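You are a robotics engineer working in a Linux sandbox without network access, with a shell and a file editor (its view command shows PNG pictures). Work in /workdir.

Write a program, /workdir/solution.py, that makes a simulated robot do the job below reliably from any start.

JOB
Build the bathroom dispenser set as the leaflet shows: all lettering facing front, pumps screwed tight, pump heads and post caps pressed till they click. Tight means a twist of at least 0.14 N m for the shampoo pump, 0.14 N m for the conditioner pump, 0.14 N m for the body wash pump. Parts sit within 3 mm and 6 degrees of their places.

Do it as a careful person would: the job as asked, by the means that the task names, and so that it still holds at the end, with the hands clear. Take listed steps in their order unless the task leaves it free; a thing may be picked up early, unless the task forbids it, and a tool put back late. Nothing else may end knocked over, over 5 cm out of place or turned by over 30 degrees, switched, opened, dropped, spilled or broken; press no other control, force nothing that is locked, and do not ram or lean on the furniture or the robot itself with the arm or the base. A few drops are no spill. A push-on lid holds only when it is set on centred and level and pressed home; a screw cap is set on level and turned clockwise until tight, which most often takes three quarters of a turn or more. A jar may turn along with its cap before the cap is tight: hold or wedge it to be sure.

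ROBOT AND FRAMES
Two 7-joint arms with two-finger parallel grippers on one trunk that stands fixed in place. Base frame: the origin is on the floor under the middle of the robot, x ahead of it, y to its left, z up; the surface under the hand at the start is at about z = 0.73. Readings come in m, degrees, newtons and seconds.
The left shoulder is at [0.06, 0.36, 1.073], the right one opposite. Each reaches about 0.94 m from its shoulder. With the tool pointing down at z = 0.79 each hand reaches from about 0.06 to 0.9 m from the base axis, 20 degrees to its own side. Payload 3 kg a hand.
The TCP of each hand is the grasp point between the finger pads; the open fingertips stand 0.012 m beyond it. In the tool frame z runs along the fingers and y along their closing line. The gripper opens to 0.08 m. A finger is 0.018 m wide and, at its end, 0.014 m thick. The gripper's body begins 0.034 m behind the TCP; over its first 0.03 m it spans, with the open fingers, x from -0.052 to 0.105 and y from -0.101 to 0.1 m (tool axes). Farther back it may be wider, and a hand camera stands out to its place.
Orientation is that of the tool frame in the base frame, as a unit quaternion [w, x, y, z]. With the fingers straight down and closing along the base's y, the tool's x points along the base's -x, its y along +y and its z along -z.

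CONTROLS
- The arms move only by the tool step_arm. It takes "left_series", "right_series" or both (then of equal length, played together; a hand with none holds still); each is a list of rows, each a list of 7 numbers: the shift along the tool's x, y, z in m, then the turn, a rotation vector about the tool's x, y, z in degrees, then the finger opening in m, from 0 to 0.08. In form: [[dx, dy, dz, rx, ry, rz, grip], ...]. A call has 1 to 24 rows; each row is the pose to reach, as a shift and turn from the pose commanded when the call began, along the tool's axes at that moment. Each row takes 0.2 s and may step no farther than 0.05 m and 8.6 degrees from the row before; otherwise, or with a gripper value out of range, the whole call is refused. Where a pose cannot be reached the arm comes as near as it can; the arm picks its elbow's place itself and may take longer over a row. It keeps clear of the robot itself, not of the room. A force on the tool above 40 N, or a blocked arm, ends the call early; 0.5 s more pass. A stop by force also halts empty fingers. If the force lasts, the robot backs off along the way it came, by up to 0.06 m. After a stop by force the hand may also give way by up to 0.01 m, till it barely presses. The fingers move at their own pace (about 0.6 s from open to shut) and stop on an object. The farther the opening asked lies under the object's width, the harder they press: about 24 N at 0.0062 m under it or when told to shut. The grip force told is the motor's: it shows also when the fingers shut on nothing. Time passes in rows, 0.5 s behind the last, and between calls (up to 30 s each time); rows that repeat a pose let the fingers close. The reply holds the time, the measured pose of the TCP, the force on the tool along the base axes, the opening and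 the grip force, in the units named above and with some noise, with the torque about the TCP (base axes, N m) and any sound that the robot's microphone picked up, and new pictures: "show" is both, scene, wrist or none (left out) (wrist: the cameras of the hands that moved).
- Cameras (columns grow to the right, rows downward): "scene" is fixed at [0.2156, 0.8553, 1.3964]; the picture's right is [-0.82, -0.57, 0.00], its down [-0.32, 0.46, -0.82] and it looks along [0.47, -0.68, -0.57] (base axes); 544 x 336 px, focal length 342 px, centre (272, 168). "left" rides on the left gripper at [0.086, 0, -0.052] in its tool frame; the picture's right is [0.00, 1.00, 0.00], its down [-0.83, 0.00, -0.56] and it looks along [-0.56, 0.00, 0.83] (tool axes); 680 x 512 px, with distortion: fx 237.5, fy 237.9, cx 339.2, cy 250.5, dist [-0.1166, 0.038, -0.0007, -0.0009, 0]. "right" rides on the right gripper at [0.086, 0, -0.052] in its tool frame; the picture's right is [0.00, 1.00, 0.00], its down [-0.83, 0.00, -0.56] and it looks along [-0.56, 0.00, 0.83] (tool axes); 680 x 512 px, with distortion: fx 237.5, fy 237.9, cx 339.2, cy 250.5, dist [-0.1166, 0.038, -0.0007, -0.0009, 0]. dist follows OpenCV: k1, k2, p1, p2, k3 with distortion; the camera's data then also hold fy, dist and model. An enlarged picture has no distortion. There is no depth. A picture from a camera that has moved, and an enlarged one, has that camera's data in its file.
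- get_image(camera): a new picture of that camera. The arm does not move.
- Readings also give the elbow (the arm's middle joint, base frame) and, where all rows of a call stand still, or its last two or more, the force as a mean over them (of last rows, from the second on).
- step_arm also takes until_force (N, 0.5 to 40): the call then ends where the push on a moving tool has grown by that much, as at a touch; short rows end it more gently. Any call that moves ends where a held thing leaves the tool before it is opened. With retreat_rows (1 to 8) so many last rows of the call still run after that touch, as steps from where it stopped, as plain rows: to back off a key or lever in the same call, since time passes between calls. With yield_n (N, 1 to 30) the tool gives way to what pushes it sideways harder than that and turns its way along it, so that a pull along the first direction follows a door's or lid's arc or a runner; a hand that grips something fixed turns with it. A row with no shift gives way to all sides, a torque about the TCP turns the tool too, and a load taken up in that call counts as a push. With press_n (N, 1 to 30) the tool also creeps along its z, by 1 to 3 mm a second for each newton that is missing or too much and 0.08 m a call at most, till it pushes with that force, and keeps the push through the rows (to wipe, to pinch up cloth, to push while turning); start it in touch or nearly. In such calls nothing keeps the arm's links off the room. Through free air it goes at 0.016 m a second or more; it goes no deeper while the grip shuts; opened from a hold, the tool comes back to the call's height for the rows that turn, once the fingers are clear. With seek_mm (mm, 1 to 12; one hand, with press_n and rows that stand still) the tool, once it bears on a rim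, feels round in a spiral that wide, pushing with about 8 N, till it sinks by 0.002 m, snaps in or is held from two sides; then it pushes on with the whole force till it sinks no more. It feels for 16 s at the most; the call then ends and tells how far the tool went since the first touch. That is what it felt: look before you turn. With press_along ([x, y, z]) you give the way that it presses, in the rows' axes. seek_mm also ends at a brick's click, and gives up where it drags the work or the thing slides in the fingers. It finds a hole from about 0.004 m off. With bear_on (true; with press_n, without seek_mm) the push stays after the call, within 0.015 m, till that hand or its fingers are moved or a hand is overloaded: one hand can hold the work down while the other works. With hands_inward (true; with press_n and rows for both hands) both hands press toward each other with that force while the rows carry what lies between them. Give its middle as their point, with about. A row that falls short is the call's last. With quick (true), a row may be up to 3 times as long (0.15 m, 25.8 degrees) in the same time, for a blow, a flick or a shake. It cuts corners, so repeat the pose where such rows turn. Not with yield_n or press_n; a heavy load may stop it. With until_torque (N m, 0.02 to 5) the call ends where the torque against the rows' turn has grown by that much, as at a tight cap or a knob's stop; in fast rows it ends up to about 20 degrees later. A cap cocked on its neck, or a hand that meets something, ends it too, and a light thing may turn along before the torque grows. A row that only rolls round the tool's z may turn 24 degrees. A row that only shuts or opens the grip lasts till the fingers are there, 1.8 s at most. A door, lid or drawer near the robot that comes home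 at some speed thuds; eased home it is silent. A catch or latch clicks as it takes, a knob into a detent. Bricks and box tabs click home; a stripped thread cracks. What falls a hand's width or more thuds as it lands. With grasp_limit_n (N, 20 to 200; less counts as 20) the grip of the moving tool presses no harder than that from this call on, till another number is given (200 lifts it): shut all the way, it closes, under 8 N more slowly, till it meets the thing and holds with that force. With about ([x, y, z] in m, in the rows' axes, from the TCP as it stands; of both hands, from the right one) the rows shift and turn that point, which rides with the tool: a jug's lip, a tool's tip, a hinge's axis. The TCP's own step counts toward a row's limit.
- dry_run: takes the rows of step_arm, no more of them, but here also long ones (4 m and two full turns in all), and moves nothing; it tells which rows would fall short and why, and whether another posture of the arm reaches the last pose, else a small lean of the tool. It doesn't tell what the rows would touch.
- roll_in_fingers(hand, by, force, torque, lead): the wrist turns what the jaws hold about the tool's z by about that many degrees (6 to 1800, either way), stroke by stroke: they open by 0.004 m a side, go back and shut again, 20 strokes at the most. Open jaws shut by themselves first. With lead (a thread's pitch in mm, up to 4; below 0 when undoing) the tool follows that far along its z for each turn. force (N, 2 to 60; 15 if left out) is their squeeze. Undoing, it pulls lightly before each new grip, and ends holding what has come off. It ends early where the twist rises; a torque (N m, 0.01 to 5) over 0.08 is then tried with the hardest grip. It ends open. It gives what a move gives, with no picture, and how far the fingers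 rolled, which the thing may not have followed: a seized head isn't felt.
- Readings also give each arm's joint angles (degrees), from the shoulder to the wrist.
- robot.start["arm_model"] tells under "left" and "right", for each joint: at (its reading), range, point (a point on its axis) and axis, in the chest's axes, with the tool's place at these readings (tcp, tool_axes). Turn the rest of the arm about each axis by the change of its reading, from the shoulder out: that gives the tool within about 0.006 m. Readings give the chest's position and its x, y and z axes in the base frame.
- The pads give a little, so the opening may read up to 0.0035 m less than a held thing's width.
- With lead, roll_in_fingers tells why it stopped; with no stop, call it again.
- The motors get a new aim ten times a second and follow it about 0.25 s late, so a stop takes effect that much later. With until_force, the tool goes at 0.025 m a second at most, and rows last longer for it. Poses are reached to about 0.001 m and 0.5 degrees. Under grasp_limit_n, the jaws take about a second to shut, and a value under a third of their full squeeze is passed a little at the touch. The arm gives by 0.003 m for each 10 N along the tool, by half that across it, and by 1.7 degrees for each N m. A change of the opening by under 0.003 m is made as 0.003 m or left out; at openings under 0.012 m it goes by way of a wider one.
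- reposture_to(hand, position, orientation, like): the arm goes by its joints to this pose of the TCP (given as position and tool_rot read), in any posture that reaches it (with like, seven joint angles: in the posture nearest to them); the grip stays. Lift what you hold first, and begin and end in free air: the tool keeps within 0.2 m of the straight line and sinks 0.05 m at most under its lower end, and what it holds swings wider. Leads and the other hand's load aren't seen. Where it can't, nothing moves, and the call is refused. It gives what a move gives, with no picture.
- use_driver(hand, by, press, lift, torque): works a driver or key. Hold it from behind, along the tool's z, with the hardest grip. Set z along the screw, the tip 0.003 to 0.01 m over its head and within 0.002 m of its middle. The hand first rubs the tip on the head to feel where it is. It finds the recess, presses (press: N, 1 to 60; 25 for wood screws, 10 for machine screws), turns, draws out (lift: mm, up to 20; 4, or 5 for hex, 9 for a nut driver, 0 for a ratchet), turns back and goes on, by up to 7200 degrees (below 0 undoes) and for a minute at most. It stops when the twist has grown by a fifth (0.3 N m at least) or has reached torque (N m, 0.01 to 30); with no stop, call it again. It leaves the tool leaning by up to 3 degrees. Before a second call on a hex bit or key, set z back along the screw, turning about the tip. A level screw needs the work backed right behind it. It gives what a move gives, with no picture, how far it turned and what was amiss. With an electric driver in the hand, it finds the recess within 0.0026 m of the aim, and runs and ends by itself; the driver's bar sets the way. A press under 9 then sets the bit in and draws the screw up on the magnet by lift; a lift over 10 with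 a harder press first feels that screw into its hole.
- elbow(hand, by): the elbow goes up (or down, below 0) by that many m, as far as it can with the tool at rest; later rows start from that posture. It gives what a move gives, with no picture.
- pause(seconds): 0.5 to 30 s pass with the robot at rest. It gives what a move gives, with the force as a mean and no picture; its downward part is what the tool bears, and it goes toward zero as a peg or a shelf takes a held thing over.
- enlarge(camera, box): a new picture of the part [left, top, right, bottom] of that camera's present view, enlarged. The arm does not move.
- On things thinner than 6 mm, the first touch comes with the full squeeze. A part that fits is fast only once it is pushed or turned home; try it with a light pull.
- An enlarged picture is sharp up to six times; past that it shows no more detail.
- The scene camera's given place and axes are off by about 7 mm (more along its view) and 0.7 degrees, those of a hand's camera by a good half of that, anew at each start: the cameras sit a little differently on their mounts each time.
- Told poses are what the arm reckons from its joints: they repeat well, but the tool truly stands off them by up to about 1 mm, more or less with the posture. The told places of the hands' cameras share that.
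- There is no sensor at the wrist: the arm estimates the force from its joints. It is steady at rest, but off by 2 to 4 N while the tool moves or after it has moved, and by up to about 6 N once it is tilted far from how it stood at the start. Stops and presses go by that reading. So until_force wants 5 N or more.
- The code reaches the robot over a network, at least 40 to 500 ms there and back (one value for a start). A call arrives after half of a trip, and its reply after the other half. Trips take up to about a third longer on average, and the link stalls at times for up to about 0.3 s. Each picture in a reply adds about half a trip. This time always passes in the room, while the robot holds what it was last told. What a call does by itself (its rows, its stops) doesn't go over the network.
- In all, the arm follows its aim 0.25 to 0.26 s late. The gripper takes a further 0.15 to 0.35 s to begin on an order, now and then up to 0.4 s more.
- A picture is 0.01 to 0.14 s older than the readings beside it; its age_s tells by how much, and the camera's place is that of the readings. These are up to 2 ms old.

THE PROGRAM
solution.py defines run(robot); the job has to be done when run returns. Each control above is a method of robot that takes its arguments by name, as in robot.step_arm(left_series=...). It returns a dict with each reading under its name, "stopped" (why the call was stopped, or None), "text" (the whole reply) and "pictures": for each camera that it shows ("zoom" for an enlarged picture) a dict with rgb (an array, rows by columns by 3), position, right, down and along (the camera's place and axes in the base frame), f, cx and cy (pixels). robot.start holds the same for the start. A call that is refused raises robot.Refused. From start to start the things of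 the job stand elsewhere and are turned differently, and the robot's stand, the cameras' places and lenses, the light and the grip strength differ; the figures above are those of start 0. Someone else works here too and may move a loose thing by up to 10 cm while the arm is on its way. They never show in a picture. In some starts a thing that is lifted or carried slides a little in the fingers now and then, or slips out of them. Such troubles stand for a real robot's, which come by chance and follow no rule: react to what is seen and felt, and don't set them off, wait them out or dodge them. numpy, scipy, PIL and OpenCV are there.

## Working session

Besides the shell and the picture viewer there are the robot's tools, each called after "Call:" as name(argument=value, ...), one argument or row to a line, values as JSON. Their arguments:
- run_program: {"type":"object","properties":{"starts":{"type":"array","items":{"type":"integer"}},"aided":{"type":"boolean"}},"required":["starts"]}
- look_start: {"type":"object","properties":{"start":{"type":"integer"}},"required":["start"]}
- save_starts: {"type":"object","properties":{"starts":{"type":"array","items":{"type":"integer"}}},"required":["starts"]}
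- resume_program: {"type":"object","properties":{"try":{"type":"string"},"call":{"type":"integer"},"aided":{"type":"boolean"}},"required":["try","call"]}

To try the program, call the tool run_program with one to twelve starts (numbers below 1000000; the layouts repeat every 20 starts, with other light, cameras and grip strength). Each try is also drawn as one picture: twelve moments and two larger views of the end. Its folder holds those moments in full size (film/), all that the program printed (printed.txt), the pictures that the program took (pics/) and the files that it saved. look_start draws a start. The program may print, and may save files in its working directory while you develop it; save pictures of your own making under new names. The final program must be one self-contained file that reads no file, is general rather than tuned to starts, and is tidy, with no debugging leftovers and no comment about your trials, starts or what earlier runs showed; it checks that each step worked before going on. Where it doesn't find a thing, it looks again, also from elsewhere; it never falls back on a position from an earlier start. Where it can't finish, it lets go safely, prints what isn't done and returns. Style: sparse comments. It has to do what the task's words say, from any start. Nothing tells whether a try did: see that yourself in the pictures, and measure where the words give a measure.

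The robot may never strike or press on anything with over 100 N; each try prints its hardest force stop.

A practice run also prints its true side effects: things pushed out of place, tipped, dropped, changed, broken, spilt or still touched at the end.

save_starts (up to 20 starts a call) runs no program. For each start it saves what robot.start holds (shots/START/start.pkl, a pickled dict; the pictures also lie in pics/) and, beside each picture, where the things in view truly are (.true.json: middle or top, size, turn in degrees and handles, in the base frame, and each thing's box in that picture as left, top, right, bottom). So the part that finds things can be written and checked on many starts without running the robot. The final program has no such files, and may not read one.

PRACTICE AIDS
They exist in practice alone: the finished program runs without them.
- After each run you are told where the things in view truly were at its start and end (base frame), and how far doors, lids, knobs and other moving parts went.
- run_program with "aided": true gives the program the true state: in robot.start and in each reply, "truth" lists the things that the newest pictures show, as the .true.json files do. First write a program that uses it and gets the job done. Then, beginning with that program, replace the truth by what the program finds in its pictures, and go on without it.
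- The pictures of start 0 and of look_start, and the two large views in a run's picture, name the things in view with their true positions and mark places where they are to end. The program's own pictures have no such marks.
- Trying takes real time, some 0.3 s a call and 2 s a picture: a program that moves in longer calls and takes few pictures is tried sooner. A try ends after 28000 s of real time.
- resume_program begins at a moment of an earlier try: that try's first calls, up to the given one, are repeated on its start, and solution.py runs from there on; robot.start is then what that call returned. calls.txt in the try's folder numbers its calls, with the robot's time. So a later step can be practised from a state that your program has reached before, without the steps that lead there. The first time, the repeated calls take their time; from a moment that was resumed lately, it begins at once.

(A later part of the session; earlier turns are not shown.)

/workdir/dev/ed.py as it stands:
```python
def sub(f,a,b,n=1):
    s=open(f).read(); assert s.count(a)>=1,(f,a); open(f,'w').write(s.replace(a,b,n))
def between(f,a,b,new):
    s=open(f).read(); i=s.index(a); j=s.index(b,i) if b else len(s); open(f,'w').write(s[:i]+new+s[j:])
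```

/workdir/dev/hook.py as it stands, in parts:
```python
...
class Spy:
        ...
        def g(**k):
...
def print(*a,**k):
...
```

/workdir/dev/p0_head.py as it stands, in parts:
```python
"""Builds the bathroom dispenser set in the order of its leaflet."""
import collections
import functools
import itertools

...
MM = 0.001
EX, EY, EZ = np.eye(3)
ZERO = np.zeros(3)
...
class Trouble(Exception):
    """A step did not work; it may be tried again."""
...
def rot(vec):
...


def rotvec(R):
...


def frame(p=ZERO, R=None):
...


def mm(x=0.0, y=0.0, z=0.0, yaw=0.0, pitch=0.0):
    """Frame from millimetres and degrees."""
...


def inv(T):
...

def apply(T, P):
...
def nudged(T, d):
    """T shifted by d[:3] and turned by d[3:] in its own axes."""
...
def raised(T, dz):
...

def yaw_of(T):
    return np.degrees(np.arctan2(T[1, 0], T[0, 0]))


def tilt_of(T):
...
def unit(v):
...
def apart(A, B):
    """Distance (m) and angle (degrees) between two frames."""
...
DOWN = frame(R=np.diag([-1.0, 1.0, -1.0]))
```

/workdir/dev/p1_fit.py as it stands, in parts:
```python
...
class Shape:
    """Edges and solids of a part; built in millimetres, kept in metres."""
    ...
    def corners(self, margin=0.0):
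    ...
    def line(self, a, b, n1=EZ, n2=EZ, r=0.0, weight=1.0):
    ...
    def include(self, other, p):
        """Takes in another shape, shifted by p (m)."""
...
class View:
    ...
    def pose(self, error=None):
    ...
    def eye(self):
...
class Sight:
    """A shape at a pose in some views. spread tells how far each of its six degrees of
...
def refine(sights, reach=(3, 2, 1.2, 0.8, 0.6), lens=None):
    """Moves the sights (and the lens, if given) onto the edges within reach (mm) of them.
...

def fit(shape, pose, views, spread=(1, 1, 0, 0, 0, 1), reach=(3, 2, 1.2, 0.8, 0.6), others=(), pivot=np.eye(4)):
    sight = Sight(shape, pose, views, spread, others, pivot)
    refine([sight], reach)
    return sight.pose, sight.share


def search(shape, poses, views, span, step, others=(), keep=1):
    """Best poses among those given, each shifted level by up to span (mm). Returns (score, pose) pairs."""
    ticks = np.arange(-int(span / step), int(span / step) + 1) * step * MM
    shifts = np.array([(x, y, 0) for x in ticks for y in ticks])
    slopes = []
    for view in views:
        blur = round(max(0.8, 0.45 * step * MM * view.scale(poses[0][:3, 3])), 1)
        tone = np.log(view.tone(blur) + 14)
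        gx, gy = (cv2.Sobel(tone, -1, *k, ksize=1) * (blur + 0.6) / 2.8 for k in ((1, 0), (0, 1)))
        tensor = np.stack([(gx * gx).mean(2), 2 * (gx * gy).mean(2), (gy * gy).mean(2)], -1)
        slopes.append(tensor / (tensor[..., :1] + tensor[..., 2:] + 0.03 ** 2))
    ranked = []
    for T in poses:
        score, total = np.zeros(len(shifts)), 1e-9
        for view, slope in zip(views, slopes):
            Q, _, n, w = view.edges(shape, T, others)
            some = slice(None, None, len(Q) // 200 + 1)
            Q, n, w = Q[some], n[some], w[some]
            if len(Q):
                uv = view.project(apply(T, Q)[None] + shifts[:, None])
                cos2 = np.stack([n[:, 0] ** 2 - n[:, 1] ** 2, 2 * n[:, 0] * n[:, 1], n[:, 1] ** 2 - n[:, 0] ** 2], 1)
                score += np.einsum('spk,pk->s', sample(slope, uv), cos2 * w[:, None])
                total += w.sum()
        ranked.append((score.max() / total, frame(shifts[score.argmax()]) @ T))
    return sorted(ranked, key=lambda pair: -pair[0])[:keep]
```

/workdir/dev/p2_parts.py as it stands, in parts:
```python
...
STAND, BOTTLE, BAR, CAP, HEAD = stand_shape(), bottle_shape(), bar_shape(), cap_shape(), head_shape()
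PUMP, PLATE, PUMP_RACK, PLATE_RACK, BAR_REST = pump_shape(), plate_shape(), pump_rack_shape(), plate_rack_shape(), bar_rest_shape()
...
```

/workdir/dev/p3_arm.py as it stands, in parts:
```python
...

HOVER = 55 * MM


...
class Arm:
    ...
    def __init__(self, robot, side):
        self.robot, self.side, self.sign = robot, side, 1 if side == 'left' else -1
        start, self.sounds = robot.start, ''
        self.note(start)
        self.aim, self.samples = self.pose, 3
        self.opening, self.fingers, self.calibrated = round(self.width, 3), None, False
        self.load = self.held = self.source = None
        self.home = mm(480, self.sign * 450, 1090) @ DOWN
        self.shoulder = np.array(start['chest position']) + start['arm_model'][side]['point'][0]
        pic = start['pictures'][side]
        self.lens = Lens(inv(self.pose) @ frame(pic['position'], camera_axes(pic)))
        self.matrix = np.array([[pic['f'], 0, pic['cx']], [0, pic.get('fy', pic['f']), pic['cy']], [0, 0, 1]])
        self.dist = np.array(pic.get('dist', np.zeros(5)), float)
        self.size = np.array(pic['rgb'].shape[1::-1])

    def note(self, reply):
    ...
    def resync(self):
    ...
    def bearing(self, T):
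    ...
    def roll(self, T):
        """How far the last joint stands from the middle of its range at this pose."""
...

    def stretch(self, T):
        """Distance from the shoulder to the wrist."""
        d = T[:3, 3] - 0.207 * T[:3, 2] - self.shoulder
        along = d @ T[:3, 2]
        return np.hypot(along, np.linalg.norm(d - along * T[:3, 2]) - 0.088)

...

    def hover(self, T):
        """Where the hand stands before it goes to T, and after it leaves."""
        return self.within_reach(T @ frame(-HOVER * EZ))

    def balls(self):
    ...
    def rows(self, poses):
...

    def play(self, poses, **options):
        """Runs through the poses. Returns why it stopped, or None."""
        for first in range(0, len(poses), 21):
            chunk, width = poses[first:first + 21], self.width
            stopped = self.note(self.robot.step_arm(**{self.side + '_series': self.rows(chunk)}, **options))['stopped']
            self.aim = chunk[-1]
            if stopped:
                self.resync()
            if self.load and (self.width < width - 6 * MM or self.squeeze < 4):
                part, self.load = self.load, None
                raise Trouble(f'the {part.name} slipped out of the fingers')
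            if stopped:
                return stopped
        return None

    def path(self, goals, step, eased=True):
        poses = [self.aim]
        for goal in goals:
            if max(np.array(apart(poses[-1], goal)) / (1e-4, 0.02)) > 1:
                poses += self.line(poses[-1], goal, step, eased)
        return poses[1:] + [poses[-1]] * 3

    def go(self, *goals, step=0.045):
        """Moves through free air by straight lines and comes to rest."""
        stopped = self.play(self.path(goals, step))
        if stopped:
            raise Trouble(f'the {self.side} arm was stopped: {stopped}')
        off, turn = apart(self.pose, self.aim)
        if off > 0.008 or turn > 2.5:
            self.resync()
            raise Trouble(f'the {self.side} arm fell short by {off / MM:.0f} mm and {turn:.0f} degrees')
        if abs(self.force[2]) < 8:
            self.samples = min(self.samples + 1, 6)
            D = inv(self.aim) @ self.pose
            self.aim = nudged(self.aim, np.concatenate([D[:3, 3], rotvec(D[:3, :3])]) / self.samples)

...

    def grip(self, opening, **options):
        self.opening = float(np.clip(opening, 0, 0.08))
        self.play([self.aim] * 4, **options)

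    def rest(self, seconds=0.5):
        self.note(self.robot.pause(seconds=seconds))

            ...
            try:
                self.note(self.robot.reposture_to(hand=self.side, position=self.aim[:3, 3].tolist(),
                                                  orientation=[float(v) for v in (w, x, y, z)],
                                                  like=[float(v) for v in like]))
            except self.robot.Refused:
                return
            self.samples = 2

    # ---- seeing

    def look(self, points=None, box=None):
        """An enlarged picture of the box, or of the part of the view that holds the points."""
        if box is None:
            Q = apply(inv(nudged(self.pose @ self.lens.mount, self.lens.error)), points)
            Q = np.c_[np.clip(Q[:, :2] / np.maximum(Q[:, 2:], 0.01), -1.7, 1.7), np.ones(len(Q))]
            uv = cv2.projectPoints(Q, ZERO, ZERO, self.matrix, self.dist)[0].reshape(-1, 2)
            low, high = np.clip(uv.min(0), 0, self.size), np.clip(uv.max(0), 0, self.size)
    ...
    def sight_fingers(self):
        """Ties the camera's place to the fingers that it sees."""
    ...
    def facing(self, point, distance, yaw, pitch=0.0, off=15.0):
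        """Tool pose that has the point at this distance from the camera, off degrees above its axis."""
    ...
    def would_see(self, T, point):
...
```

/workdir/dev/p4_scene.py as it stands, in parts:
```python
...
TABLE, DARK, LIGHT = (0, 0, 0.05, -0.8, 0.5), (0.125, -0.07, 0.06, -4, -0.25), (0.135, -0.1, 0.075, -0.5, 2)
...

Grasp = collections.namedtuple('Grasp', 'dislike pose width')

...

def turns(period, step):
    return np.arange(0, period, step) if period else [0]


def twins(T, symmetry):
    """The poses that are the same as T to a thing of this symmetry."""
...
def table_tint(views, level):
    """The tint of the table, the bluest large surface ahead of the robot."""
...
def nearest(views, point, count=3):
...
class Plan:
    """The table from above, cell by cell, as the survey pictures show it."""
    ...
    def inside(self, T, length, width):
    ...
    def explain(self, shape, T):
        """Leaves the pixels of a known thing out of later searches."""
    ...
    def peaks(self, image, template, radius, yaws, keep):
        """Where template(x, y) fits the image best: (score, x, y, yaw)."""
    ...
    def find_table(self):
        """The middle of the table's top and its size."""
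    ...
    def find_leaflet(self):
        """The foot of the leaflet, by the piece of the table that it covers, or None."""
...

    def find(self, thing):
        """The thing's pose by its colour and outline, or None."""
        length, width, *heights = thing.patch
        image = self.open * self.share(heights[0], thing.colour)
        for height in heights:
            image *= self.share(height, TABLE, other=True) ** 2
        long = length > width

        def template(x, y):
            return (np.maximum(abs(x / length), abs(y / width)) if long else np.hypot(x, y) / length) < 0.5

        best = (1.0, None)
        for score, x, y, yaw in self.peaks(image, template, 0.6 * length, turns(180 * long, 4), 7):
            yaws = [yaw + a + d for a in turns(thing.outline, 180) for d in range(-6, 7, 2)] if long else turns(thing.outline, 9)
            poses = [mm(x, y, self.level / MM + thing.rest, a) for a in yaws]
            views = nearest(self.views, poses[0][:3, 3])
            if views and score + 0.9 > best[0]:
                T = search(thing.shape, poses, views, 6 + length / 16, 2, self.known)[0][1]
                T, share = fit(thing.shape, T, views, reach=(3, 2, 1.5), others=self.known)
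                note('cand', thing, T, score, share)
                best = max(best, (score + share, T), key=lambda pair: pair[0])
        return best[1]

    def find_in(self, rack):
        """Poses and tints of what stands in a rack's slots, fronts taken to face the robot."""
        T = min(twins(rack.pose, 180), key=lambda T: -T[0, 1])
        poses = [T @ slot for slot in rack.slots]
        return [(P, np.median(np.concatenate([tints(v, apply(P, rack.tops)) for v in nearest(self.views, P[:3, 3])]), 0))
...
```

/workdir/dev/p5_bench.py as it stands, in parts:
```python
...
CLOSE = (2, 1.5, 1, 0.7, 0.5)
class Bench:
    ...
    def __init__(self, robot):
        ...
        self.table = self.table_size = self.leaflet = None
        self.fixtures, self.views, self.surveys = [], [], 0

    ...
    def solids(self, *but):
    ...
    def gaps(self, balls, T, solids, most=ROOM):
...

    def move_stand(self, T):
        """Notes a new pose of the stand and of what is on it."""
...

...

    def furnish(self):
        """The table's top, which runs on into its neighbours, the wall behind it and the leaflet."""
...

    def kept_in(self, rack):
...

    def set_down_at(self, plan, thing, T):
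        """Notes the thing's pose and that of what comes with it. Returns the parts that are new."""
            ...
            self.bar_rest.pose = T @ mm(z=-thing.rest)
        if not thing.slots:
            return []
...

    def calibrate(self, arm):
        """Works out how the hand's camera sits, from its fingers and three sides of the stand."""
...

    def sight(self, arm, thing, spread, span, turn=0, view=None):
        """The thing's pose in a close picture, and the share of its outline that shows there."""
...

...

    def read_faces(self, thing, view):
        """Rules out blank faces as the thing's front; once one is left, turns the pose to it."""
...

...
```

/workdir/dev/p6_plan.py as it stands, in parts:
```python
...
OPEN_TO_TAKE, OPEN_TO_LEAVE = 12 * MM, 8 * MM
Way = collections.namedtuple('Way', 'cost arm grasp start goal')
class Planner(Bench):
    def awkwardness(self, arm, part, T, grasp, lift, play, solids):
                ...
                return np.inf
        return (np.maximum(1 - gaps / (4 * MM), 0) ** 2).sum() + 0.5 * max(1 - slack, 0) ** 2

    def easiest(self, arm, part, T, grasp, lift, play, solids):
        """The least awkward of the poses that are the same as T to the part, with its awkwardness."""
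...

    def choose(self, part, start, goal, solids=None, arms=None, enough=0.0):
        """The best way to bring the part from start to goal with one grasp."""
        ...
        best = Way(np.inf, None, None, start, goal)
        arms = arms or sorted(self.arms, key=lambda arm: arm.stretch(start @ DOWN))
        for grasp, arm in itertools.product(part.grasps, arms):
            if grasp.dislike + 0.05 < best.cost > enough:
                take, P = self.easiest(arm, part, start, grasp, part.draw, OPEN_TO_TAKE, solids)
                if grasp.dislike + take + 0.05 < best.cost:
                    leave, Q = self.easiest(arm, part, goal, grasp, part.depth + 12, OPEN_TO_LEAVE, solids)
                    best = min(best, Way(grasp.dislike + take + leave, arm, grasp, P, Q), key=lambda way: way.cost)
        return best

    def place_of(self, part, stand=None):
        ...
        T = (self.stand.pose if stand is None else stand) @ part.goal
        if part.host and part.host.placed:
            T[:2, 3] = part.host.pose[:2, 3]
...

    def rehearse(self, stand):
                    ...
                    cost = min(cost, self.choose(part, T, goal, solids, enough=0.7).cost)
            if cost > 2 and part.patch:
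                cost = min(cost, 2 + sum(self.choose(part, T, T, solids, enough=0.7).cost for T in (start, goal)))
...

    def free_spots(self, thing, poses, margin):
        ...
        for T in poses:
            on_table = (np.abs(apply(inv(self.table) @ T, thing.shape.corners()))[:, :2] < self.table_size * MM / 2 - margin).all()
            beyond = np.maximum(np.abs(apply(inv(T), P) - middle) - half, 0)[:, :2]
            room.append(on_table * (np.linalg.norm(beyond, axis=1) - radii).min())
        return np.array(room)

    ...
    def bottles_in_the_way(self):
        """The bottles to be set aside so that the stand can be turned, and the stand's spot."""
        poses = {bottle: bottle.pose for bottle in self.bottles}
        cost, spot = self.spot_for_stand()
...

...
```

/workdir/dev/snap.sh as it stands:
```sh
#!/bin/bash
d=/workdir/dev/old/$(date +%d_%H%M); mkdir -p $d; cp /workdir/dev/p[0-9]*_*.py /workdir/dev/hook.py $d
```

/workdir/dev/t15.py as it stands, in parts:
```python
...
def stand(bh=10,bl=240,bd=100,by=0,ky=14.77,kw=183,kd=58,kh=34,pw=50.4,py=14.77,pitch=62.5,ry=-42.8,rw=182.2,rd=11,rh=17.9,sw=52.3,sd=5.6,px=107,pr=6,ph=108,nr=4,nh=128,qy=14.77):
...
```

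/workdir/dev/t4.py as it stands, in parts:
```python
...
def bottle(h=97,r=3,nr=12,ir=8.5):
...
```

```bash
cd /workdir && cat > dev/shares.py <<'E'
import re,sys,glob,collections,numpy as np
D=collections.defaultdict(list)
for pat in sys.argv[1:]:
  for f in glob.glob(f'/workdir/runs/{pat}*/log.txt'):
    prev=''
    for l in open(f):
        m=re.search(r'sight ([a-z ]+) \([^)]*\) ([0-9.]+) (hold|placed)?.*?(\| err (\S+) (\S+) (\S+) y(\S+))?( truetilt.*)?$',l.rstrip())
        if m:
            kind=m[1].split()[-1]; what=m[3] or 'look'
            if kind=='stand' and what=='look': what='after '+prev
            if m[3]=='hold': prev=kind
            e=np.hypot(float(m[5]),float(m[6])) if m[4] else 0
            D[kind,what].append((float(m[2]),e))
for k,v in sorted(D.items()):
    v=np.array(v); g=v[v[:,1]<3]; b=v[v[:,1]>=3]
    print(k,len(g),np.percentile(g[:,0],[0,10,50,100]).round(2) if len(g) else '','err',np.percentile(g[:,1],[50,100]).round(1) if len(g) else '','BAD' if len(b) else '',[tuple(x) for x in b.round(2).tolist()][:6])
E
python3 dev/shares.py 027; cd dev; python3 sh.py 2>/dev/null; cat sh.py
```

```text
('bar', 'hold') 9 [0.74 0.75 0.82 0.88] err [0.6 1.2]  []
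('bar', 'look') 9 [0.76 0.78 0.82 0.87] err [0.8 1. ]  []
('bar', 'placed') 9 [0.74 0.74 0.8  0.86] err [0.6 1. ]  []
('bottle', 'hold') 33 [0.54 0.71 0.8  0.85] err [0.6 1.4]  []
('bottle', 'look') 84 [0.6  0.68 0.8  0.89] err [0.5 1.8] BAD [(0.08, 302.28), (0.1, 290.86), (0.1, 293.84), (0.1, 302.43), (0.37, 15.84)]
('bottle', 'placed') 28 [0.72 0.79 0.82 0.87] err [0.5 1.5]  []
('cap', 'hold') 18 [0.62 0.7  0.77 0.82] err [0.5 1. ]  []
('cap', 'look') 18 [0.74 0.78 0.82 0.86] err [0.5 1.4] BAD [(0.03, 89.61)]
('cap', 'placed') 18 [0.78 0.8  0.83 0.85] err [0.7 1.6]  []
('head', 'hold') 25 [0.58 0.6  0.71 0.8 ] err [0.7 1.6]  []
('head', 'look') 24 [0.48 0.62 0.71 0.84] err [0.6 1.2]  []
('head', 'placed') 24 [0.67 0.73 0.76 0.86] err [0.7 1.1]  []
('plate', 'hold') 16 [0.74 0.78 0.89 0.93] err [0.8 2.1] BAD [(0.8, 3.75)]
('plate', 'look') 39 [0.55 0.62 0.78 0.93] err [0.8 2.7] BAD [(0.53, 4.06)]
('plate', 'placed') 34 [0.61 0.81 0.86 0.93] err [0.8 2. ]  []
('pump', 'hold') 30 [0.71 0.73 0.79 0.87] err [0.9 1.9]  []
('pump', 'look') 50 [0.47 0.64 0.76 0.89] err [0.7 1.6] BAD [(0.63, 4.02), (0.22, 50.2), (0.21, 49.87)]
('pump', 'placed') 24 [0.65 0.68 0.76 0.86] err [0.6 1.4]  []
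('stand', 'after ') 7 [0.91 0.92 0.93 0.94] err [0.2 1.1]  []
('stand', 'after bar') 9 [0.66 0.7  0.8  0.87] err [0.6 2. ]  []
('stand', 'after bottle') 30 [0.61 0.65 0.79 0.91] err [0.6 1.2]  []
('stand', 'after cap') 18 [0.73 0.78 0.83 0.89] err [0.6 1. ]  []
('stand', 'after head') 27 [0.55 0.62 0.85 0.91] err [0.6 1. ]  []
('stand', 'after plate') 17 [0.62 0.64 0.69 0.77] err [0.5 1.1]  []
('stand', 'after pump') 29 [0.76 0.83 0.88 0.92] err [0.7 1.1] BAD [(0.61, 14.51)]
('stand', 'after stand') 7 [0.9  0.91 0.92 0.94] err [0.6 0.9]  []
('stand', 'hold') 8 [0.74 0.8  0.85 0.91] err [0.4 0.8]  []
from dv import *
run=sys.argv[1]; run=glob.glob(f'/workdir/runs/{run}*')[0]; nums=[int(a) for a in sys.argv[2:]]
V=views(run,nums=nums,shared=False); k=1 if len(V)<=4 else .7 if len(V)<=9 else .55
sheet('a',[draw(v,scale=k) for v in V],2 if len(V)<=4 else 3 if len(V)<=9 else 4,labels=[v.num for v in V])
```

```bash
cd /workdir/dev && python3 sh.py 027_start10 20 22 24 25
```

```text
(no output)
```

View /workdir/pics/a.png

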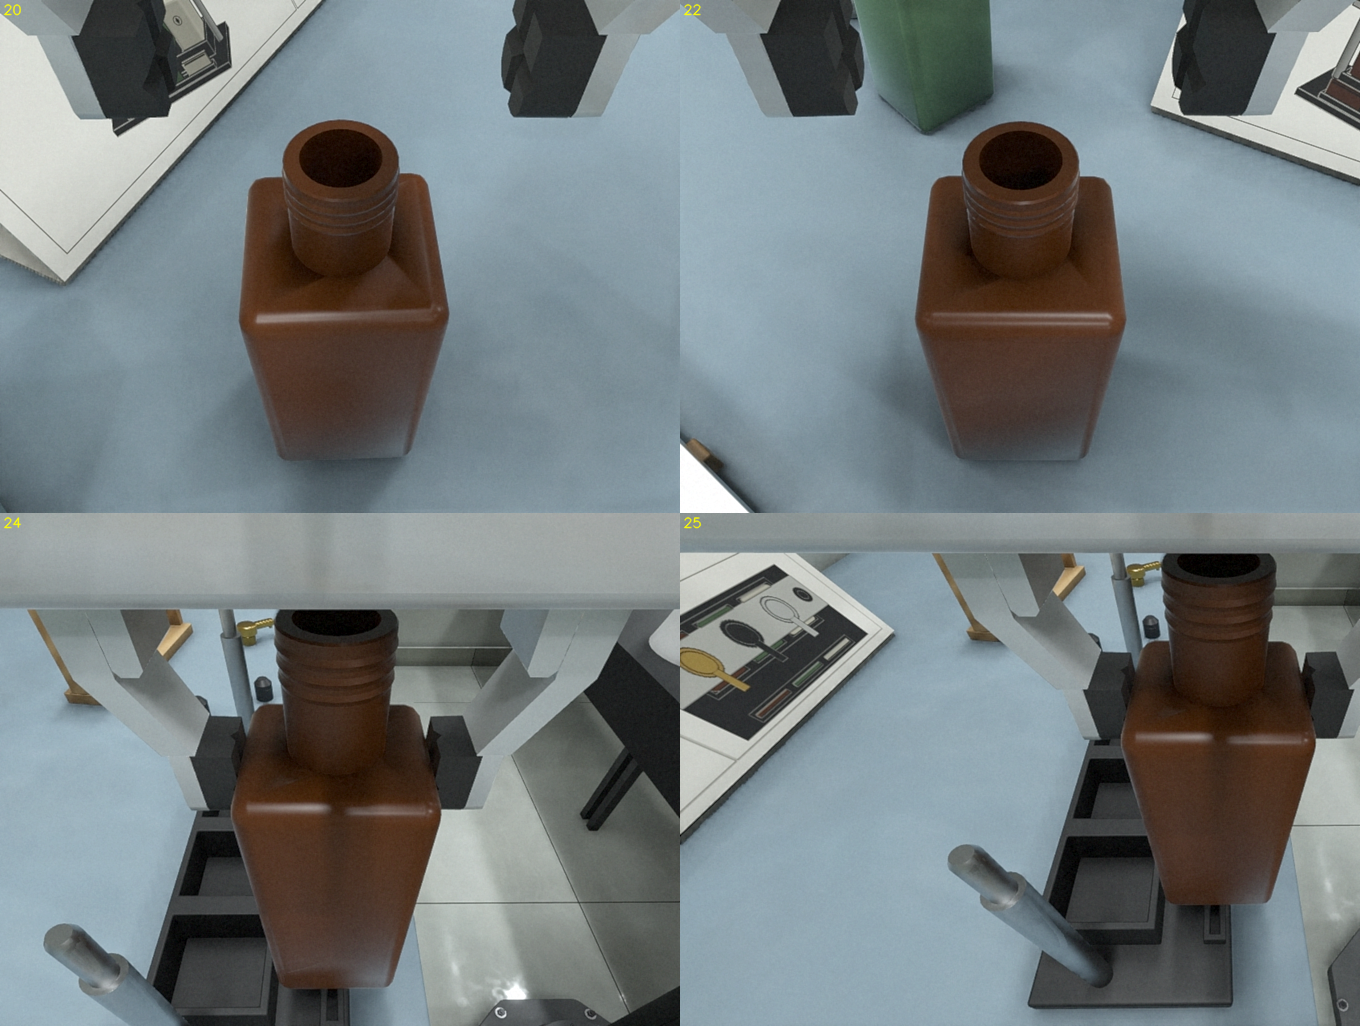

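```bash
cd /workdir/dev && ./snap.sh && python3 - <<'E'
from ed import *
f='p3_arm.py'
sub(f,"mm(480, self.sign * 450, 1090)","mm(430, self.sign * 540, 1090)")
between(f,"    def stretch(self, T):","    def hover(self, T):",'''    def wrist(self, T):
        """Where the wrist is from the shoulder: along the tool and across it."""
        d = T[:3, 3] - 0.207 * T[:3, 2] - self.shoulder
        along = d @ T[:3, 2]
        return along, np.linalg.norm(d - along * T[:3, 2]) - 0.088

    def stretch(self, T):
        return np.hypot(*self.wrist(T))

    def cramped(self, T):
        """Whether the sixth joint would be at its end unless the elbow swings out."""
        along, across = self.wrist(T)
        stretch = np.hypot(along, across)
        at_wrist = np.arccos(np.clip((FOREARM ** 2 + stretch ** 2 - UPPER_ARM ** 2) / (2 * FOREARM * stretch), -1, 1))
        return np.degrees(np.arctan2(across, along) - at_wrist) < -13

    def slack(self, T):
        """Room left before a limit of the arm, or before the other one; below zero the pose is out of reach."""
        stretch, side = self.stretch(T), self.sign * (T[1, 3] - 0.1 * T[1, 2])
        return min((0.708 - stretch) / 0.04, (stretch - 0.2) / 0.05, (156 - abs(self.roll(T))) / 20, (side + 0.27) / 0.08)

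    def within_reach(self, T, least=0.25):
        """T, shifted toward the shoulder or away from it as far as needed."""
        inward = unit((self.shoulder - T[:3, 3]) * (1, 1, 0))
        for _ in range(30):
            stretch = self.stretch(T)
            if least < stretch < 0.7:
                break
            T = frame((0.01 if stretch > 0.5 else -0.01) * inward) @ T
        return T

''')
sub(f,"HOVER = 55 * MM\n","HOVER, UPPER_ARM, FOREARM = 55 * MM, 0.3266, 0.3928\nELBOW_OUT = (-90, 50, 100, 158, -100, 50, 90)\n")
sub(f,"                part, self.load = self.load, None\n","                part, self.load = self.load, None\n                part.pose = None\n")
between(f,"    def go(self, *goals","    def grip(self",'''    def check_arrival(self):
        off, turn = apart(self.pose, self.aim)
        if off > 0.008 + 3e-4 * np.linalg.norm(self.force) or turn > 2.5 + 2 * np.linalg.norm(self.torque):
            self.resync()
            raise Trouble(f'the {self.side} arm fell short by {off / MM:.0f} mm and {turn:.0f} degrees')

    def go(self, *goals, step=0.045):
        """Moves through free air by straight lines and comes to rest."""
        stopped = self.play(self.path(goals, step))
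        if stopped:
            raise Trouble(f'the {self.side} arm was stopped: {stopped}')
        self.check_arrival()
        if abs(self.force[2]) < 8:
            self.samples = min(self.samples + 1, 6)
            D = inv(self.aim) @ self.pose
            self.aim = nudged(self.aim, np.concatenate([D[:3, 3], rotvec(D[:3, :3])]) / self.samples)

    def feel(self, *goals, step=0.005, force=8):
        """Moves slowly. Returns whether a touch has stopped it."""
        stopped = self.play(self.path(goals, step, eased=False), until_force=force)
        note('felt', None, None, f'{apart(self.pose, goals[-1])[0] / MM:.1f} left', np.round(self.force, 1))
        self.check_arrival()
        return bool(stopped)

''')
between(f,"    def rest(self","    # ---- seeing",'''    def reposture(self, like):
        """Changes to the posture nearest these joint angles, if it can; the hand must be in free air."""
        x, y, z, w = Rotation.from_matrix(self.aim[:3, :3]).as_quat()
        try:
            self.note(self.robot.reposture_to(hand=self.side, position=self.aim[:3, 3].tolist(),
                                              orientation=[float(v) for v in (w, x, y, z)], like=[float(v) for v in like]))
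        except self.robot.Refused:
            return
        self.samples = 2
        self.check_arrival()

    def unwind(self):
        """Brings the arm back to its usual posture if the shoulder or the elbow has swung round."""
        if max(abs(self.joints[0]), abs(self.joints[2])) > 95 or abs(self.joints[4]) > 70:
            self.reposture([-self.sign * self.bearing(self.aim), 5, 0, 125, 0, 55, self.sign * self.roll(self.aim) - 45])

''')
E
grep -n "rest(" p*_*.py; grep -h "fell short\|out of reach, app" /workdir/runs/027_start5/log.txt | cut -c1-260 | head -4;  grep -h "pick \|fell short\|out of reach, app" /workdir/runs/027_start12/log.txt | cut -c1-260 | tail -8
```

```text
p4_scene.py:136:def nearest(views, point, count=3):
p4_scene.py:246:            views = nearest(self.views, poses[0][:3, 3])
p4_scene.py:258:        return [(P, np.median(np.concatenate([tints(v, apply(P, rack.tops)) for v in nearest(self.views, P[:3, 3])]), 0))
p5_bench.py:128:        views = nearest(self.views, T[:3, 3], 4)
      #443 step_arm {} stopped: None {'right hand out of reach, approached as far as the arm can': 'row 2 (row 2: the arm would meet the other arm; short by 0.003 m and 0.0 degrees)'}
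Trouble: the right arm fell short by 166 mm and 1 degrees.
      #444 step_arm {} stopped: None {'right hand out of reach, approached as far as the arm can': 'row 1 (row 1: the arm would meet the other arm; short by 0.028 m and 0.0 degrees)'}
Trouble: the right arm fell short by 55 mm and 0 degrees.
  #208 v44 t520 c74 pick left post cap (528.2 -147.3 730.5 y-27.9 t0.0) left 0.000 (0.0 0.0 16.0 y180.0 t180.0) 64 
  #232 v48 t569 c77 pick right post cap (614.0 -85.7 730.5 y-59.5 t0.0) right 0.000 (0.0 0.0 16.0 y180.0 t180.0) -131 
  #274 v58 t669 c95 pick shampoo pump (694.8 -130.2 830.0 y-39.8 t0.0) right 0.269 (0.0 0.0 15.0 y180.0 t180.0) -105 
      #353 step_arm {} stopped: None {'right hand out of reach, approached as far as the arm can': 'row 7 (row 7: the arm is stretched; short by 0.002 m and 4.0 degrees)'}
Trouble: the right arm fell short by 2 mm and 104 degrees.
  #374 v82 t942 c125 pick shampoo pump (644.7 173.4 859.0 y-66.4 t0.2) left 0.000 (0.0 0.0 15.0 y180.0 t180.0) -4 
  #400 v91 t1005 c137 pick shampoo pump (642.2 177.5 858.9 y-86.4 t0.2) left 0.000 (0.0 0.0 15.0 y180.0 t180.0) -24 
  #423 v100 t1059 c149 pick shampoo pump (642.2 177.5 858.9 y-86.4 t0.2) left 0.000 (0.0 0.0 15.0 y180.0 t180.0) -24 
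```

```bash
cd /workdir/dev && python3 - <<'E'
from ed import *
f='p3_arm.py'
between(f,"    def play(self, poses","    def path(self",'''    def play(self, poses, **options):
        """Runs through the poses. Returns why it stopped, or None."""
        for first in range(0, len(poses), 21):
            chunk, width = poses[first:first + 21], self.width
            reply = self.note(self.robot.step_arm(**{self.side + '_series': self.rows(chunk)}, **options))
            stopped, self.aim = reply['stopped'], chunk[-1]
            off, turn = apart(self.pose, self.aim)
            short = any('out of reach' in key for key in reply) or off > 0.025 or turn > 10
            if stopped or short:
                self.resync()
            if self.load and (self.width < width - 6 * MM or self.squeeze < 4):
                part, self.load = self.load, None
                part.pose = None
                raise Trouble(f'the {part.name} slipped out of the fingers')
            if stopped:
                return stopped
            if short and (off > 0.005 or turn > 2):
                raise Trouble(f'the {self.side} arm fell short by {off / MM:.0f} mm and {turn:.0f} degrees')
        return None

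''')
between(f,"    def check_arrival(self):","    def go(self","")
sub(f,"        self.check_arrival()\n        if abs","        if abs")
sub(f,"        self.check_arrival()\n        return bool","        return bool")
sub(f,"        self.samples = 2\n        self.check_arrival()\n","        self.aim, self.samples = self.pose, 2\n")
sub(f,"(0.708 - stretch)","(0.706 - stretch)")
E
grep -n "reposture" -A8 /workdir/runs/027_start1/log.txt | cut -c1-150 | head -20
```

```text
(no output)
```

```bash
cd /workdir/dev && python3 - <<'E'
from ed import *
sub('p3_arm.py',"        self.aim, self.samples = self.pose, 2\n","        self.samples = 2\n")
f='p0_head.py'
sub(f,"import collections\n","import collections\nimport dataclasses\n")
sub(f,"def yaw_of(T):",'''def spun(T, angle):
    """T turned about the vertical through its origin."""
    return frame(T[:3, 3], rot(EZ * np.radians(angle)) @ T[:3, :3])


def yaw_of(T):''')
f='p1_fit.py'
between(f,"def fit(shape","def search(",'''def fit(shape, pose, views, spread=(1, 1, 0, 0, 0, 1), reach=(3, 2, 1.2, 0.8, 0.6), others=(), pivot=None):
    """The fitted pose and the share of the outline found; without a pivot, spread is in the base's axes."""
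    sight = Sight(shape, pose, views, spread, others, frame(R=pose[:3, :3].T) if pivot is None else pivot)
    refine([sight], reach)
    return sight.pose, sight.share


''')
f='p4_scene.py'
between(f,"Grasp = collections","def turns(",'''@dataclasses.dataclass(eq=False)
class Grasp:
    dislike: float
    pose: np.ndarray
    width: float


def grasps(width, z, yaws=(0,), pitches=(0,), y=0.0, ahead=0.0, dislike=0.0):
    """Tool poses in a part's frame; ahead is away from the camera's side, and a pitch above zero raises the camera."""
    return [Grasp(dislike + abs(pitch) / 40, mm(0, y, z, yaw) @ mm(ahead, pitch=pitch) @ DOWN, width * MM)
            for pitch in pitches for yaw in yaws]


# A way to lie on the table: length, width and heights of a level area of the thing's colour,
# the thing's pose from under the middle of that area, and the doubt that it lies so.
Lie = collections.namedtuple('Lie', 'patch pose doubt', defaults=(np.eye(4), 0.0))


class Thing:
    """Lengths are in millimetres, angles in degrees; a symmetry of 0 means round."""
    lies = ()       # the ways it may lie on the table
    outline = 360   # symmetry of its outline
    symmetry = 360  # symmetry that its place allows
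    draw = 10.0     # lift that takes it clear of where it is kept
    low = False     # whether it is carried just over the table
    depth = 0.0     # how far it goes into its place
    rim = None      # the last part of that way, which is a close fit, if not all of it
    snug = 0.0      # this near its rest it is past the rim
    proud = 0.0     # how far over its place it rests till it is pressed or screwed
    drop = 0.0      # how far over its place it is let go
    aside = 0.0     # how far it is held aside so as not to hide the stand
    face = None     # its lettering: half width, y, lowest and highest z
    slots = ()      # where it keeps parts

    def __init__(self, name, colour, goal=None, host=None):
        self.name, self.colour, self.goal, self.host = name, colour, goal, host
        self.pose, self.rack, self.fronts, self.tries = None, None, [0], collections.Counter()
        self.seated = self.fast = self.done = False

    def solid(self):
        return self.shape, self.pose

    def is_at(self, T):
        return self.pose is not None and any(
            apart(self.pose, P)[0] < 5 * MM and apart(self.pose, P)[1] < 12 for P in twins(T, self.outline))


class Stand(Thing):
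    shape, lies, draw, low = STAND, [Lie((240, 100, 5))], 15.0, True
    grasps = (grasps(57.6, 32, (0, 180), (15, 22), y=16.3) + grasps(57.6, 32, (0, 180), y=16.3, ahead=24, dislike=1.0)
              + grasps(57.6, 32, (0, 180), y=16.3, ahead=38, dislike=1.5))


class Bottle(Thing):
    shape, outline, face = BOTTLE, 90, (10, -24, 46, 78)
    draw, low, depth, snug, aside = 24.0, True, 23.0, 11.0, 70.0
    lies = [Lie((46, 46, 70, 17)), Lie((92, 44, 44, 20), mm(-48, 0, 24, pitch=90), 0.2)]
    grasps = (grasps(23.1, 110, (0, 180)) + grasps(23.1, 110, (90, 270, 45, 135, 225, 315), dislike=0.1)
              + grasps(23.1, 112, range(0, 360, 30), (-15, 15, -30, 30))
              + grasps(48, 74, range(0, 360, 90), (45, 35, 55), ahead=10, dislike=0.5)
              + grasps(48, 74, range(0, 360, 90), (-45, -35, -55), ahead=-10, dislike=0.5))


class Bar(Thing):
    shape, outline, symmetry, depth, snug, aside = BAR, 180, 180, 25.5, 8.0, 110.0
    lies = [Lie((240, 40, 17), mm(z=12)), Lie((240, 40, 5), doubt=0.05)]
    grasps = grasps(40, 10) + grasps(40, 13, pitches=(-15, 15)) + grasps(40, 13.3, dislike=0.5)


class Cap(Thing):
    shape, lies, outline, symmetry, depth, snug, proud = CAP, [Lie((16, 16, 5))], 0, 0, 11.5, 5.0, 1.5
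    grasps = grasps(18, 16) + grasps(18, 17, pitches=(-20, 20, 35), dislike=0.4)


class Pump(Thing):
    shape, outline, symmetry, draw, depth, rim, snug, proud = PUMP, 0, 0, 100.0, 97.0, 13.0, 3.5, 6.0
    grasps = grasps(31, 15)


class Head(Thing):
    shape, lies, depth, snug, proud = HEAD, [Lie((22, 22, 17))], 10.5, 2.0, 6.5
    grasps = (grasps(24, 17, (90,)) + grasps(24, 17, (62, 118, 270, 242, 298), dislike=0.15)
              + grasps(47.8, 17, (0, 180), (0, -20, 20), y=-11.9, dislike=0.5)
              + grasps(24, 18, (90, 270, 62, 118, 242, 298), (-20, 20, 35), dislike=0.4))


class Plate(Thing):
    shape, outline, draw, depth, snug, face = PLATE, 180, 25.0, 7.3, 3.6, (18, -2, 12, 24)
    grasps = [Grasp(abs(pitch + 26) / 20, mm(0, 0, 23.3, 90, pitch) @ mm(z=12) @ DOWN, 50 * MM) for pitch in (-26, -23, -30)]


class PumpRack(Thing):
    shape, lies, outline = PUMP_RACK, [Lie((190, 44, 5, 96))], 180
    slots = [mm(58.3 * k, 0, 100) for k in (-1, 0, 1)]
    tops = np.array([(11 * np.cos(a), 11 * np.sin(a), 16) for a in np.arange(0, 6.2, 0.2)]) * MM


class PlateRack(Thing):
    shape, lies, outline = PLATE_RACK, [Lie((230, 34, 5))], 180
    slots = [mm(82 * k, 0, 4) for k in (-1, 0, 1)]
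    tops = np.array([(x, 0, 27) for x in range(-20, 21, 2)]) * MM


class BarRest(Thing):
    shape = BAR_REST


''')
between(f,"    def find(self, thing):","    def find_in(",'''    def find(self, thing):
        """The thing's pose by its colour and outline, or None."""
        best = (1.0, None)
        for (length, width, *heights), lying, doubt in thing.lies:
            image = self.open * self.share(heights[0], thing.colour)
            for height in heights:
                image *= self.share(height, TABLE, other=True) ** 2
            long, period = length > width, thing.outline if tilt_of(lying) < 45 else 360

            def template(x, y):
                return (np.maximum(abs(x / length), abs(y / width)) if long else np.hypot(x, y) / length) < 0.5

            for score, x, y, yaw in self.peaks(image, template, 0.6 * length, turns(180 * long, 4), 7):
                swing = 6 if length > 100 else 12
                yaws = [yaw + a + d * swing / 3 for a in turns(period, 180) for d in range(-3, 4)] if long else turns(period, 9)
                poses = [mm(x, y, self.level / MM, a) @ lying for a in yaws]
                views = nearest(self.views, poses[0][:3, 3])
                if views and score - doubt + 0.9 > best[0]:
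                    T = search(thing.shape, poses, views, 6 + length / 16, 2, self.known)[0][1]
                    T, share = fit(thing.shape, T, views, reach=(3, 2, 1.5), others=self.known)
                    note('cand', thing, T, score, share, doubt)
                    best = max(best, (score + share - doubt, T), key=lambda pair: pair[0])
        return best[1]

''')
E
grep -n "fit(" p*_*.py | grep -v "def "
```

```text
p3_arm.py:247:        T, _ = fit(shape, T, [view], (1, 1, 1, 0, 0, 0), (1, 0.7, 0.5, 0.4))
p4_scene.py:267:                    T, share = fit(thing.shape, T, views, reach=(3, 2, 1.5), others=self.known)
p5_bench.py:131:            found, share = max((fit(whole, G, views, reach=(4, 3, 2, 1.5)) for _, G in guesses), key=lambda pair: pair[1])
p5_bench.py:228:        T, share = fit(thing.shape, T, [view], np.array(spread) * (1, 1, 1, 1, 1, bool(thing.outline)), CLOSE, others)
p7_job.py:10:    fits = [fit(part.shape, G, [view], (1e-4, 7e-4, 2e-3, tip / 3, tip, turn), CLOSE, others, inv(G) @ jaws)
p7_job.py:231:        T, share = max((fit(part.shape, G, [view], spread, CLOSE, others) for G in guesses), key=lambda pair: pair[1])
```

```bash
cd /workdir/dev && python3 - <<'E'
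from ed import *
f='p1_fit.py'
between(f,"def fit(shape","def search(",'''def fit(shape, pose, views, spread=(1, 1, 0, 0, 0, 1), reach=(3, 2, 1.2, 0.8, 0.6), others=(), pivot=None):
    """The fitted pose and the share of the outline found; spread is in the axes of pivot, else of the base."""
    sight = Sight(shape, pose, views, spread, others, frame(R=pose[:3, :3].T) if pivot is None else inv(pose) @ pivot)
    refine([sight], reach)
    return sight.pose, sight.share


''')
f='p4_scene.py'
sub(f,"shape, outline, symmetry, depth, snug, aside = BAR, 180, 180, 25.5, 8.0, 110.0","shape, outline, symmetry, depth, snug, drop, aside = BAR, 180, 180, 25.5, 12.0, 4.0, 110.0")
sub(f,"grasps(40, 10) + grasps(40, 13, pitches=(-15, 15))","grasps(40, 7) + grasps(40, 9, pitches=(-15, 15))")
sub(f,"    snug = 0.0      # this near its rest it is past the rim","    snug = 0.0      # this near to where it rests it is past the rim")
f='p5_bench.py'
sub(f,"self.fixtures, self.views, self.surveys = [], [], 0","self.fixtures, self.views, self.surveys, self.stale = [], [], 0, True")
between(f,"    def move_stand(self","    def furnish(self",'''    def is_free(self, arm, T, gap):
        return arm.slack(T) > 0 and self.gaps(arm.balls(), T, self.solids()).min() > gap

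    def on_table(self, P, margin):
        return (np.abs(apply(inv(self.table), P))[..., :2] < self.table_size * MM / 2 - margin).all()

    def move_stand(self, T):
        """Notes a new pose of the stand and of what is on it."""
        for part in self.parts:
            if part.seated:
                part.pose = T @ inv(self.stand.pose) @ part.pose
        self.stand.pose = T

    def ceiling(self):
        """A height over all loose things, wherever they may have been moved."""
        tops = [apply(T, shape.corners())[:, 2].max() for shape, T in self.solids()[len(self.fixtures):]]
        return max([self.level + 0.14] + tops) + 0.012

    def route(self, arm, start, goal, balls, solids, floor, care=0.7):
        """The lowest way from start to goal that keeps clear and crosses above floor, as poses to pass, or None.
        The last three are its way down from that height. Near the ends it keeps the share care of their clearance."""
        ends = [(care * self.gaps(balls, T, solids, 0.03) - 1.5 * MM, T[:2, 3]) for T in (start, goal)]
        widening = 0.2 * care * (np.arange(len(solids)) > 0)

        def clear(T):
            needs = [gaps + widening * np.linalg.norm(T[:2, 3] - place) for gaps, place in ends]
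            return (self.gaps(balls, T, solids) >= np.minimum(np.minimum(*needs), 0.75 * self.ROOM)).all()

        def above_floor(T):
            return raised(T, max(0, floor - apply(T, balls[:, :3])[:, 2].min()))

        for lift, out in itertools.product(np.arange(0, 0.3, 0.02), (0, 0.08)):
            a, d = start @ frame(-EZ * out), goal @ frame(-EZ * out)
            b, c = (raised(T, max(above_floor(a)[2, 3], above_floor(d)[2, 3]) + lift - T[2, 3]) for T in (a, d))
            middle, across = (b + c)[:3, 3] / 2, unit(np.cross(EZ, (c - b)[:3, 3]))
            pivots = [c[:3, 3], b[:3, 3], middle - 0.05 * EX] if apart(b, c)[1] > 20 else []
            if arm.load and not floor and not out:
                pivots += [p for p in middle + np.outer((0.09, -0.09, 0.18, -0.18), across) if self.on_table(p, 0.07)]
            for turn in [[]] + [[frame(p, b[:3, :3]), frame(p, c[:3, :3])] for p in pivots]:
                vias = [arm.within_reach(T) for T in (a, b, *turn, c, above_floor(d), d)] + [goal]
                path = [T for p, q in zip([start] + vias, vias) for T in arm.line(p, q, 0.02, eased=False)]
                if all(arm.slack(T) > 0 for T in turn) and all(clear(T) for T in path[::-4] + path):
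                    return vias
        return None

    def move(self, arm, goal, low=False):
        """Goes to goal over the top of all loose things, or low between them, and feels its way down."""
        floor, step = (0.0, 0.025) if low else (self.ceiling(), 0.045)
        routes = (self.route(arm, arm.aim, goal, arm.balls(), self.solids(), floor, care) for care in (0.7, 0.35, 0.1))
        vias = next(filter(None, routes), None)
        if vias is None:
            raise Trouble(f'no clear way for the {arm.side} arm')
        if vias[-3][2, 3] - goal[2, 3] < 0.01:
            return arm.go(*vias, step=step)
        arm.go(*vias[:-2], step=step)
        if arm.feel(*vias[-2:], step=0.012, force=10):
            raise Trouble(f'the {arm.side} hand met something on its way down')

    def park(self, arm):
        if apart(arm.aim, arm.home)[0] > 0.01:
            self.move(arm, arm.home)
            arm.unwind()

    def travel(self, arm, goal, low=False):
        self.park(next(other for other in self.arms if other is not arm))
        self.move(arm, goal, low)

    def viewpoints(self, arm, point, distance, off):
        """Free poses from which the hand's camera sees the point."""
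        poses = [arm.within_reach(arm.facing(point, distance, yaw, 0, off)) for yaw in range(0, 360, 15)]
        return [T for T in poses if arm.would_see(T, point) and self.is_free(arm, T, 0.75 * self.ROOM)]

    # ---- surveying

    def survey(self):
        """Pictures of the table from each hand, from other places than the last time."""
        stops = (500, 450), (720, 420), (720, 140), (500, 110), (420, 290)
        dx, dy, yaw = ((0, 0, 0), (-40, 50, 20), (-20, -50, -20))[self.surveys % 3]
        self.views, self.surveys = [], self.surveys + 1
        for arm in self.arms:
            arm.opening = 0.08
            for x, y in stops:
                self.travel(arm, arm.within_reach(mm(x + dx, arm.sign * (y + dy), 1090, arm.sign * yaw) @ DOWN))
                arm.unwind()
                self.views.append(arm.look(box=[120, 0, 560, 330]))
            if arm.fingers is None:
                arm.lens.table = table_tint(self.views[-len(stops):], self.level)
                arm.sight_fingers()

    def look_round(self):
        """Surveys the table, up to three times while something is missing, and notes where each thing is."""
        for _ in range(3):
            self.survey()
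            if all(arm.calibrated for arm in self.arms):
                self.find_stand()
            else:
                self.take_stock([self.pump_rack, self.stand])
                if self.stand.pose is None:
                    raise Trouble('the stand was not found')
                for arm in self.arms[::-1]:
                    self.calibrate(arm)
            self.take_stock([t for t in self.things if t.lies and not t.seated and t is not self.stand])
            if all(t.pose is not None for t in self.things if t.lies):
                break
        self.stale = False

    def find_stand(self):
        """Finds the stand, with what is on it, in the survey pictures."""
        whole, T = Shape(3).include(STAND, ZERO), self.stand.pose
        for part in self.parts:
            if part.seated:
                whole.include(part.shape, part.goal[:3, 3])
        if T is None:
            T = self.plan([]).find(self.stand)
            if T is None:
                raise Trouble('the stand was not found')
        views, best = nearest(self.views, T[:3, 3], 4), (T, 0.0)
        for span, turns_tried, step in ((8, (-4, -2, 0, 2, 4), 2), (115, range(-60, 61, 4), 4)):
            guesses = [T @ mm(yaw=a + back) for a in turns_tried for back in (0, 180)[:1 + (self.stand.pose is None)]]
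            fits = [fit(whole, G, views, reach=(4, 3, 2, 1.5)) for _, G in search(whole, guesses, views, span, step, keep=3)]
            best = max(best, *fits, key=lambda pair: pair[1])
            note('found', self.stand, *best)
            if best[1] > 0.75:
                break
        if best[1] < 0.55:
            if not any(part.seated for part in self.parts):
                self.stand.pose = None
            raise Trouble('the stand was not found')
        self.move_stand(best[0])

    def plan(self, sought):
        """The plan of the table's open part, less the things that are not sought."""
        plan = Plan(self.views, self.level)
        if self.table is None:
            self.table, self.table_size = plan.find_table()
        plan.open = plan.inside(self.table @ mm(-35), *(self.table_size - (76, 6)))
        if self.leaflet is None:
            self.leaflet = plan.find_leaflet()
        if self.leaflet is not None:
            plan.open &= ~plan.inside(self.leaflet @ mm(0, 150), 432, 308)
        self.furnish()
        for solid in self.solids(*sought)[1:]:
            plan.explain(*solid)
        return plan

    def take_stock(self, things):
        """Finds these things in the survey pictures."""
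        plan, moved = self.plan(things), []
        for thing in things:
            T = plan.find(thing)
            if T is not None and not thing.is_at(T):
                note('found', thing, T)
                moved += [thing, *self.note_move(plan, thing, T)]
            for item in (thing, *self.kept_in(thing)):
                if item.pose is not None:
                    plan.explain(*item.solid())
        for thing in moved:
            if thing.face:
                thing.fronts = list(range(0, 360, thing.outline))
                for view in self.views:
                    self.read_faces(thing, view)

''')
between(f,"    def set_down_at(self","        if not thing.slots:",'''    def note_move(self, plan, thing, T):
        """Notes the thing's pose and that of what comes with it. Returns the parts that are new."""
        old, thing.pose = thing.pose, T
        if thing is self.bar and self.bar_rest.pose is None:
            self.bar_rest.pose = raised(T, self.level - T[2, 3])
''')
between(f,"    def sight(self, arm","    def read_faces(",'''    def sight(self, arm, thing, spread, spans, enough, least):
        """The thing's pose in a close picture, sought ever wider till enough of its outline shows, and the picture."""
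        others, best = self.solids(thing)[1:], (None, 0.0, None)
        if arm.load:
            others.append((arm.load.shape, arm.pose @ arm.held))
        spread = np.array(spread) * (1, 1, 1, 1, 1, bool(thing.outline))
        for span in spans:
            T, view = thing.pose, arm.look(apply(thing.pose, thing.shape.corners((span + 2) * MM)))
            if span:
                turn = 9 + span // 4 if thing.outline else 0
                guesses = [spun(T, a) for a in np.linspace(-turn, turn, 2 * turn // 3 + 1)]
                T = search(thing.shape, guesses, [view], span, 1 + span / 40, others)[0][1]
            T, share = fit(thing.shape, T, [view], spread, CLOSE, others)
            note('sight', thing, T, share)
            if share > best[1] + 0.03:
                best = T, share, view
            if best[1] > enough:
                break
        if best[1] < least:
            raise Trouble(f'the {thing.name} is not where it was')
        return best[::2]

    def locate(self, arm, thing):
        """Looks whether the thing is where it was, and notes its exact pose. Returns the picture."""
        thing.pose, view = self.sight(arm, thing, (1, 1, 4e-4, 0, 0, 1), (8, 24), 0.68, 0.42)
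        return view

''')
f='p6_plan.py'
sub(f,"+ 0.5 * max(1 - slack, 0) ** 2","+ 1.5 * max(1 - slack, 0) ** 2 + arm.cramped(tool)")
between(f,"        for grasp, arm in itertools.product(part.grasps","        return best\n\n    def place_of",'''        for grasp, arm in itertools.product(part.grasps, arms):
            dislike = grasp.dislike + 0.4 * part.tries[arm, grasp]
            if dislike + 0.05 < best.cost > enough:
                take, P = self.easiest(arm, part, start, grasp, part.draw, OPEN_TO_TAKE, solids)
                if dislike + take + 0.05 < best.cost:
                    leave, Q = self.easiest(arm, part, goal, grasp, part.depth + 12, OPEN_TO_LEAVE, solids)
                    best = min(best, Way(dislike + take + leave, arm, grasp, P, Q), key=lambda way: way.cost)
''')
sub(f,"if part.host and part.host.placed:","if part.host and part.host.seated:")
sub(f,"if cost > 2 and part.patch:","if cost > 2 and part.lies:")
sub(f,"            on_table = (np.abs(apply(inv(self.table) @ T, thing.shape.corners()))[:, :2] < self.table_size * MM / 2 - margin).all()\n","")
sub(f,"room.append(on_table * (","room.append(self.on_table(apply(T, thing.shape.corners()), margin) * (")
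sub(f,"poses = {bottle: bottle.pose for bottle in self.bottles}","poses = {bottle: bottle.pose for bottle in self.bottles if bottle.pose is not None}")
sub(f,"def choose(self, part, start, goal, solids=None, arms=None, enough=0.0):","def choose(self, part, start, goal, solids=None, enough=0.0):")
sub(f,"arms = arms or sorted(","arms = sorted(")
E
```

```text
(no output)
```

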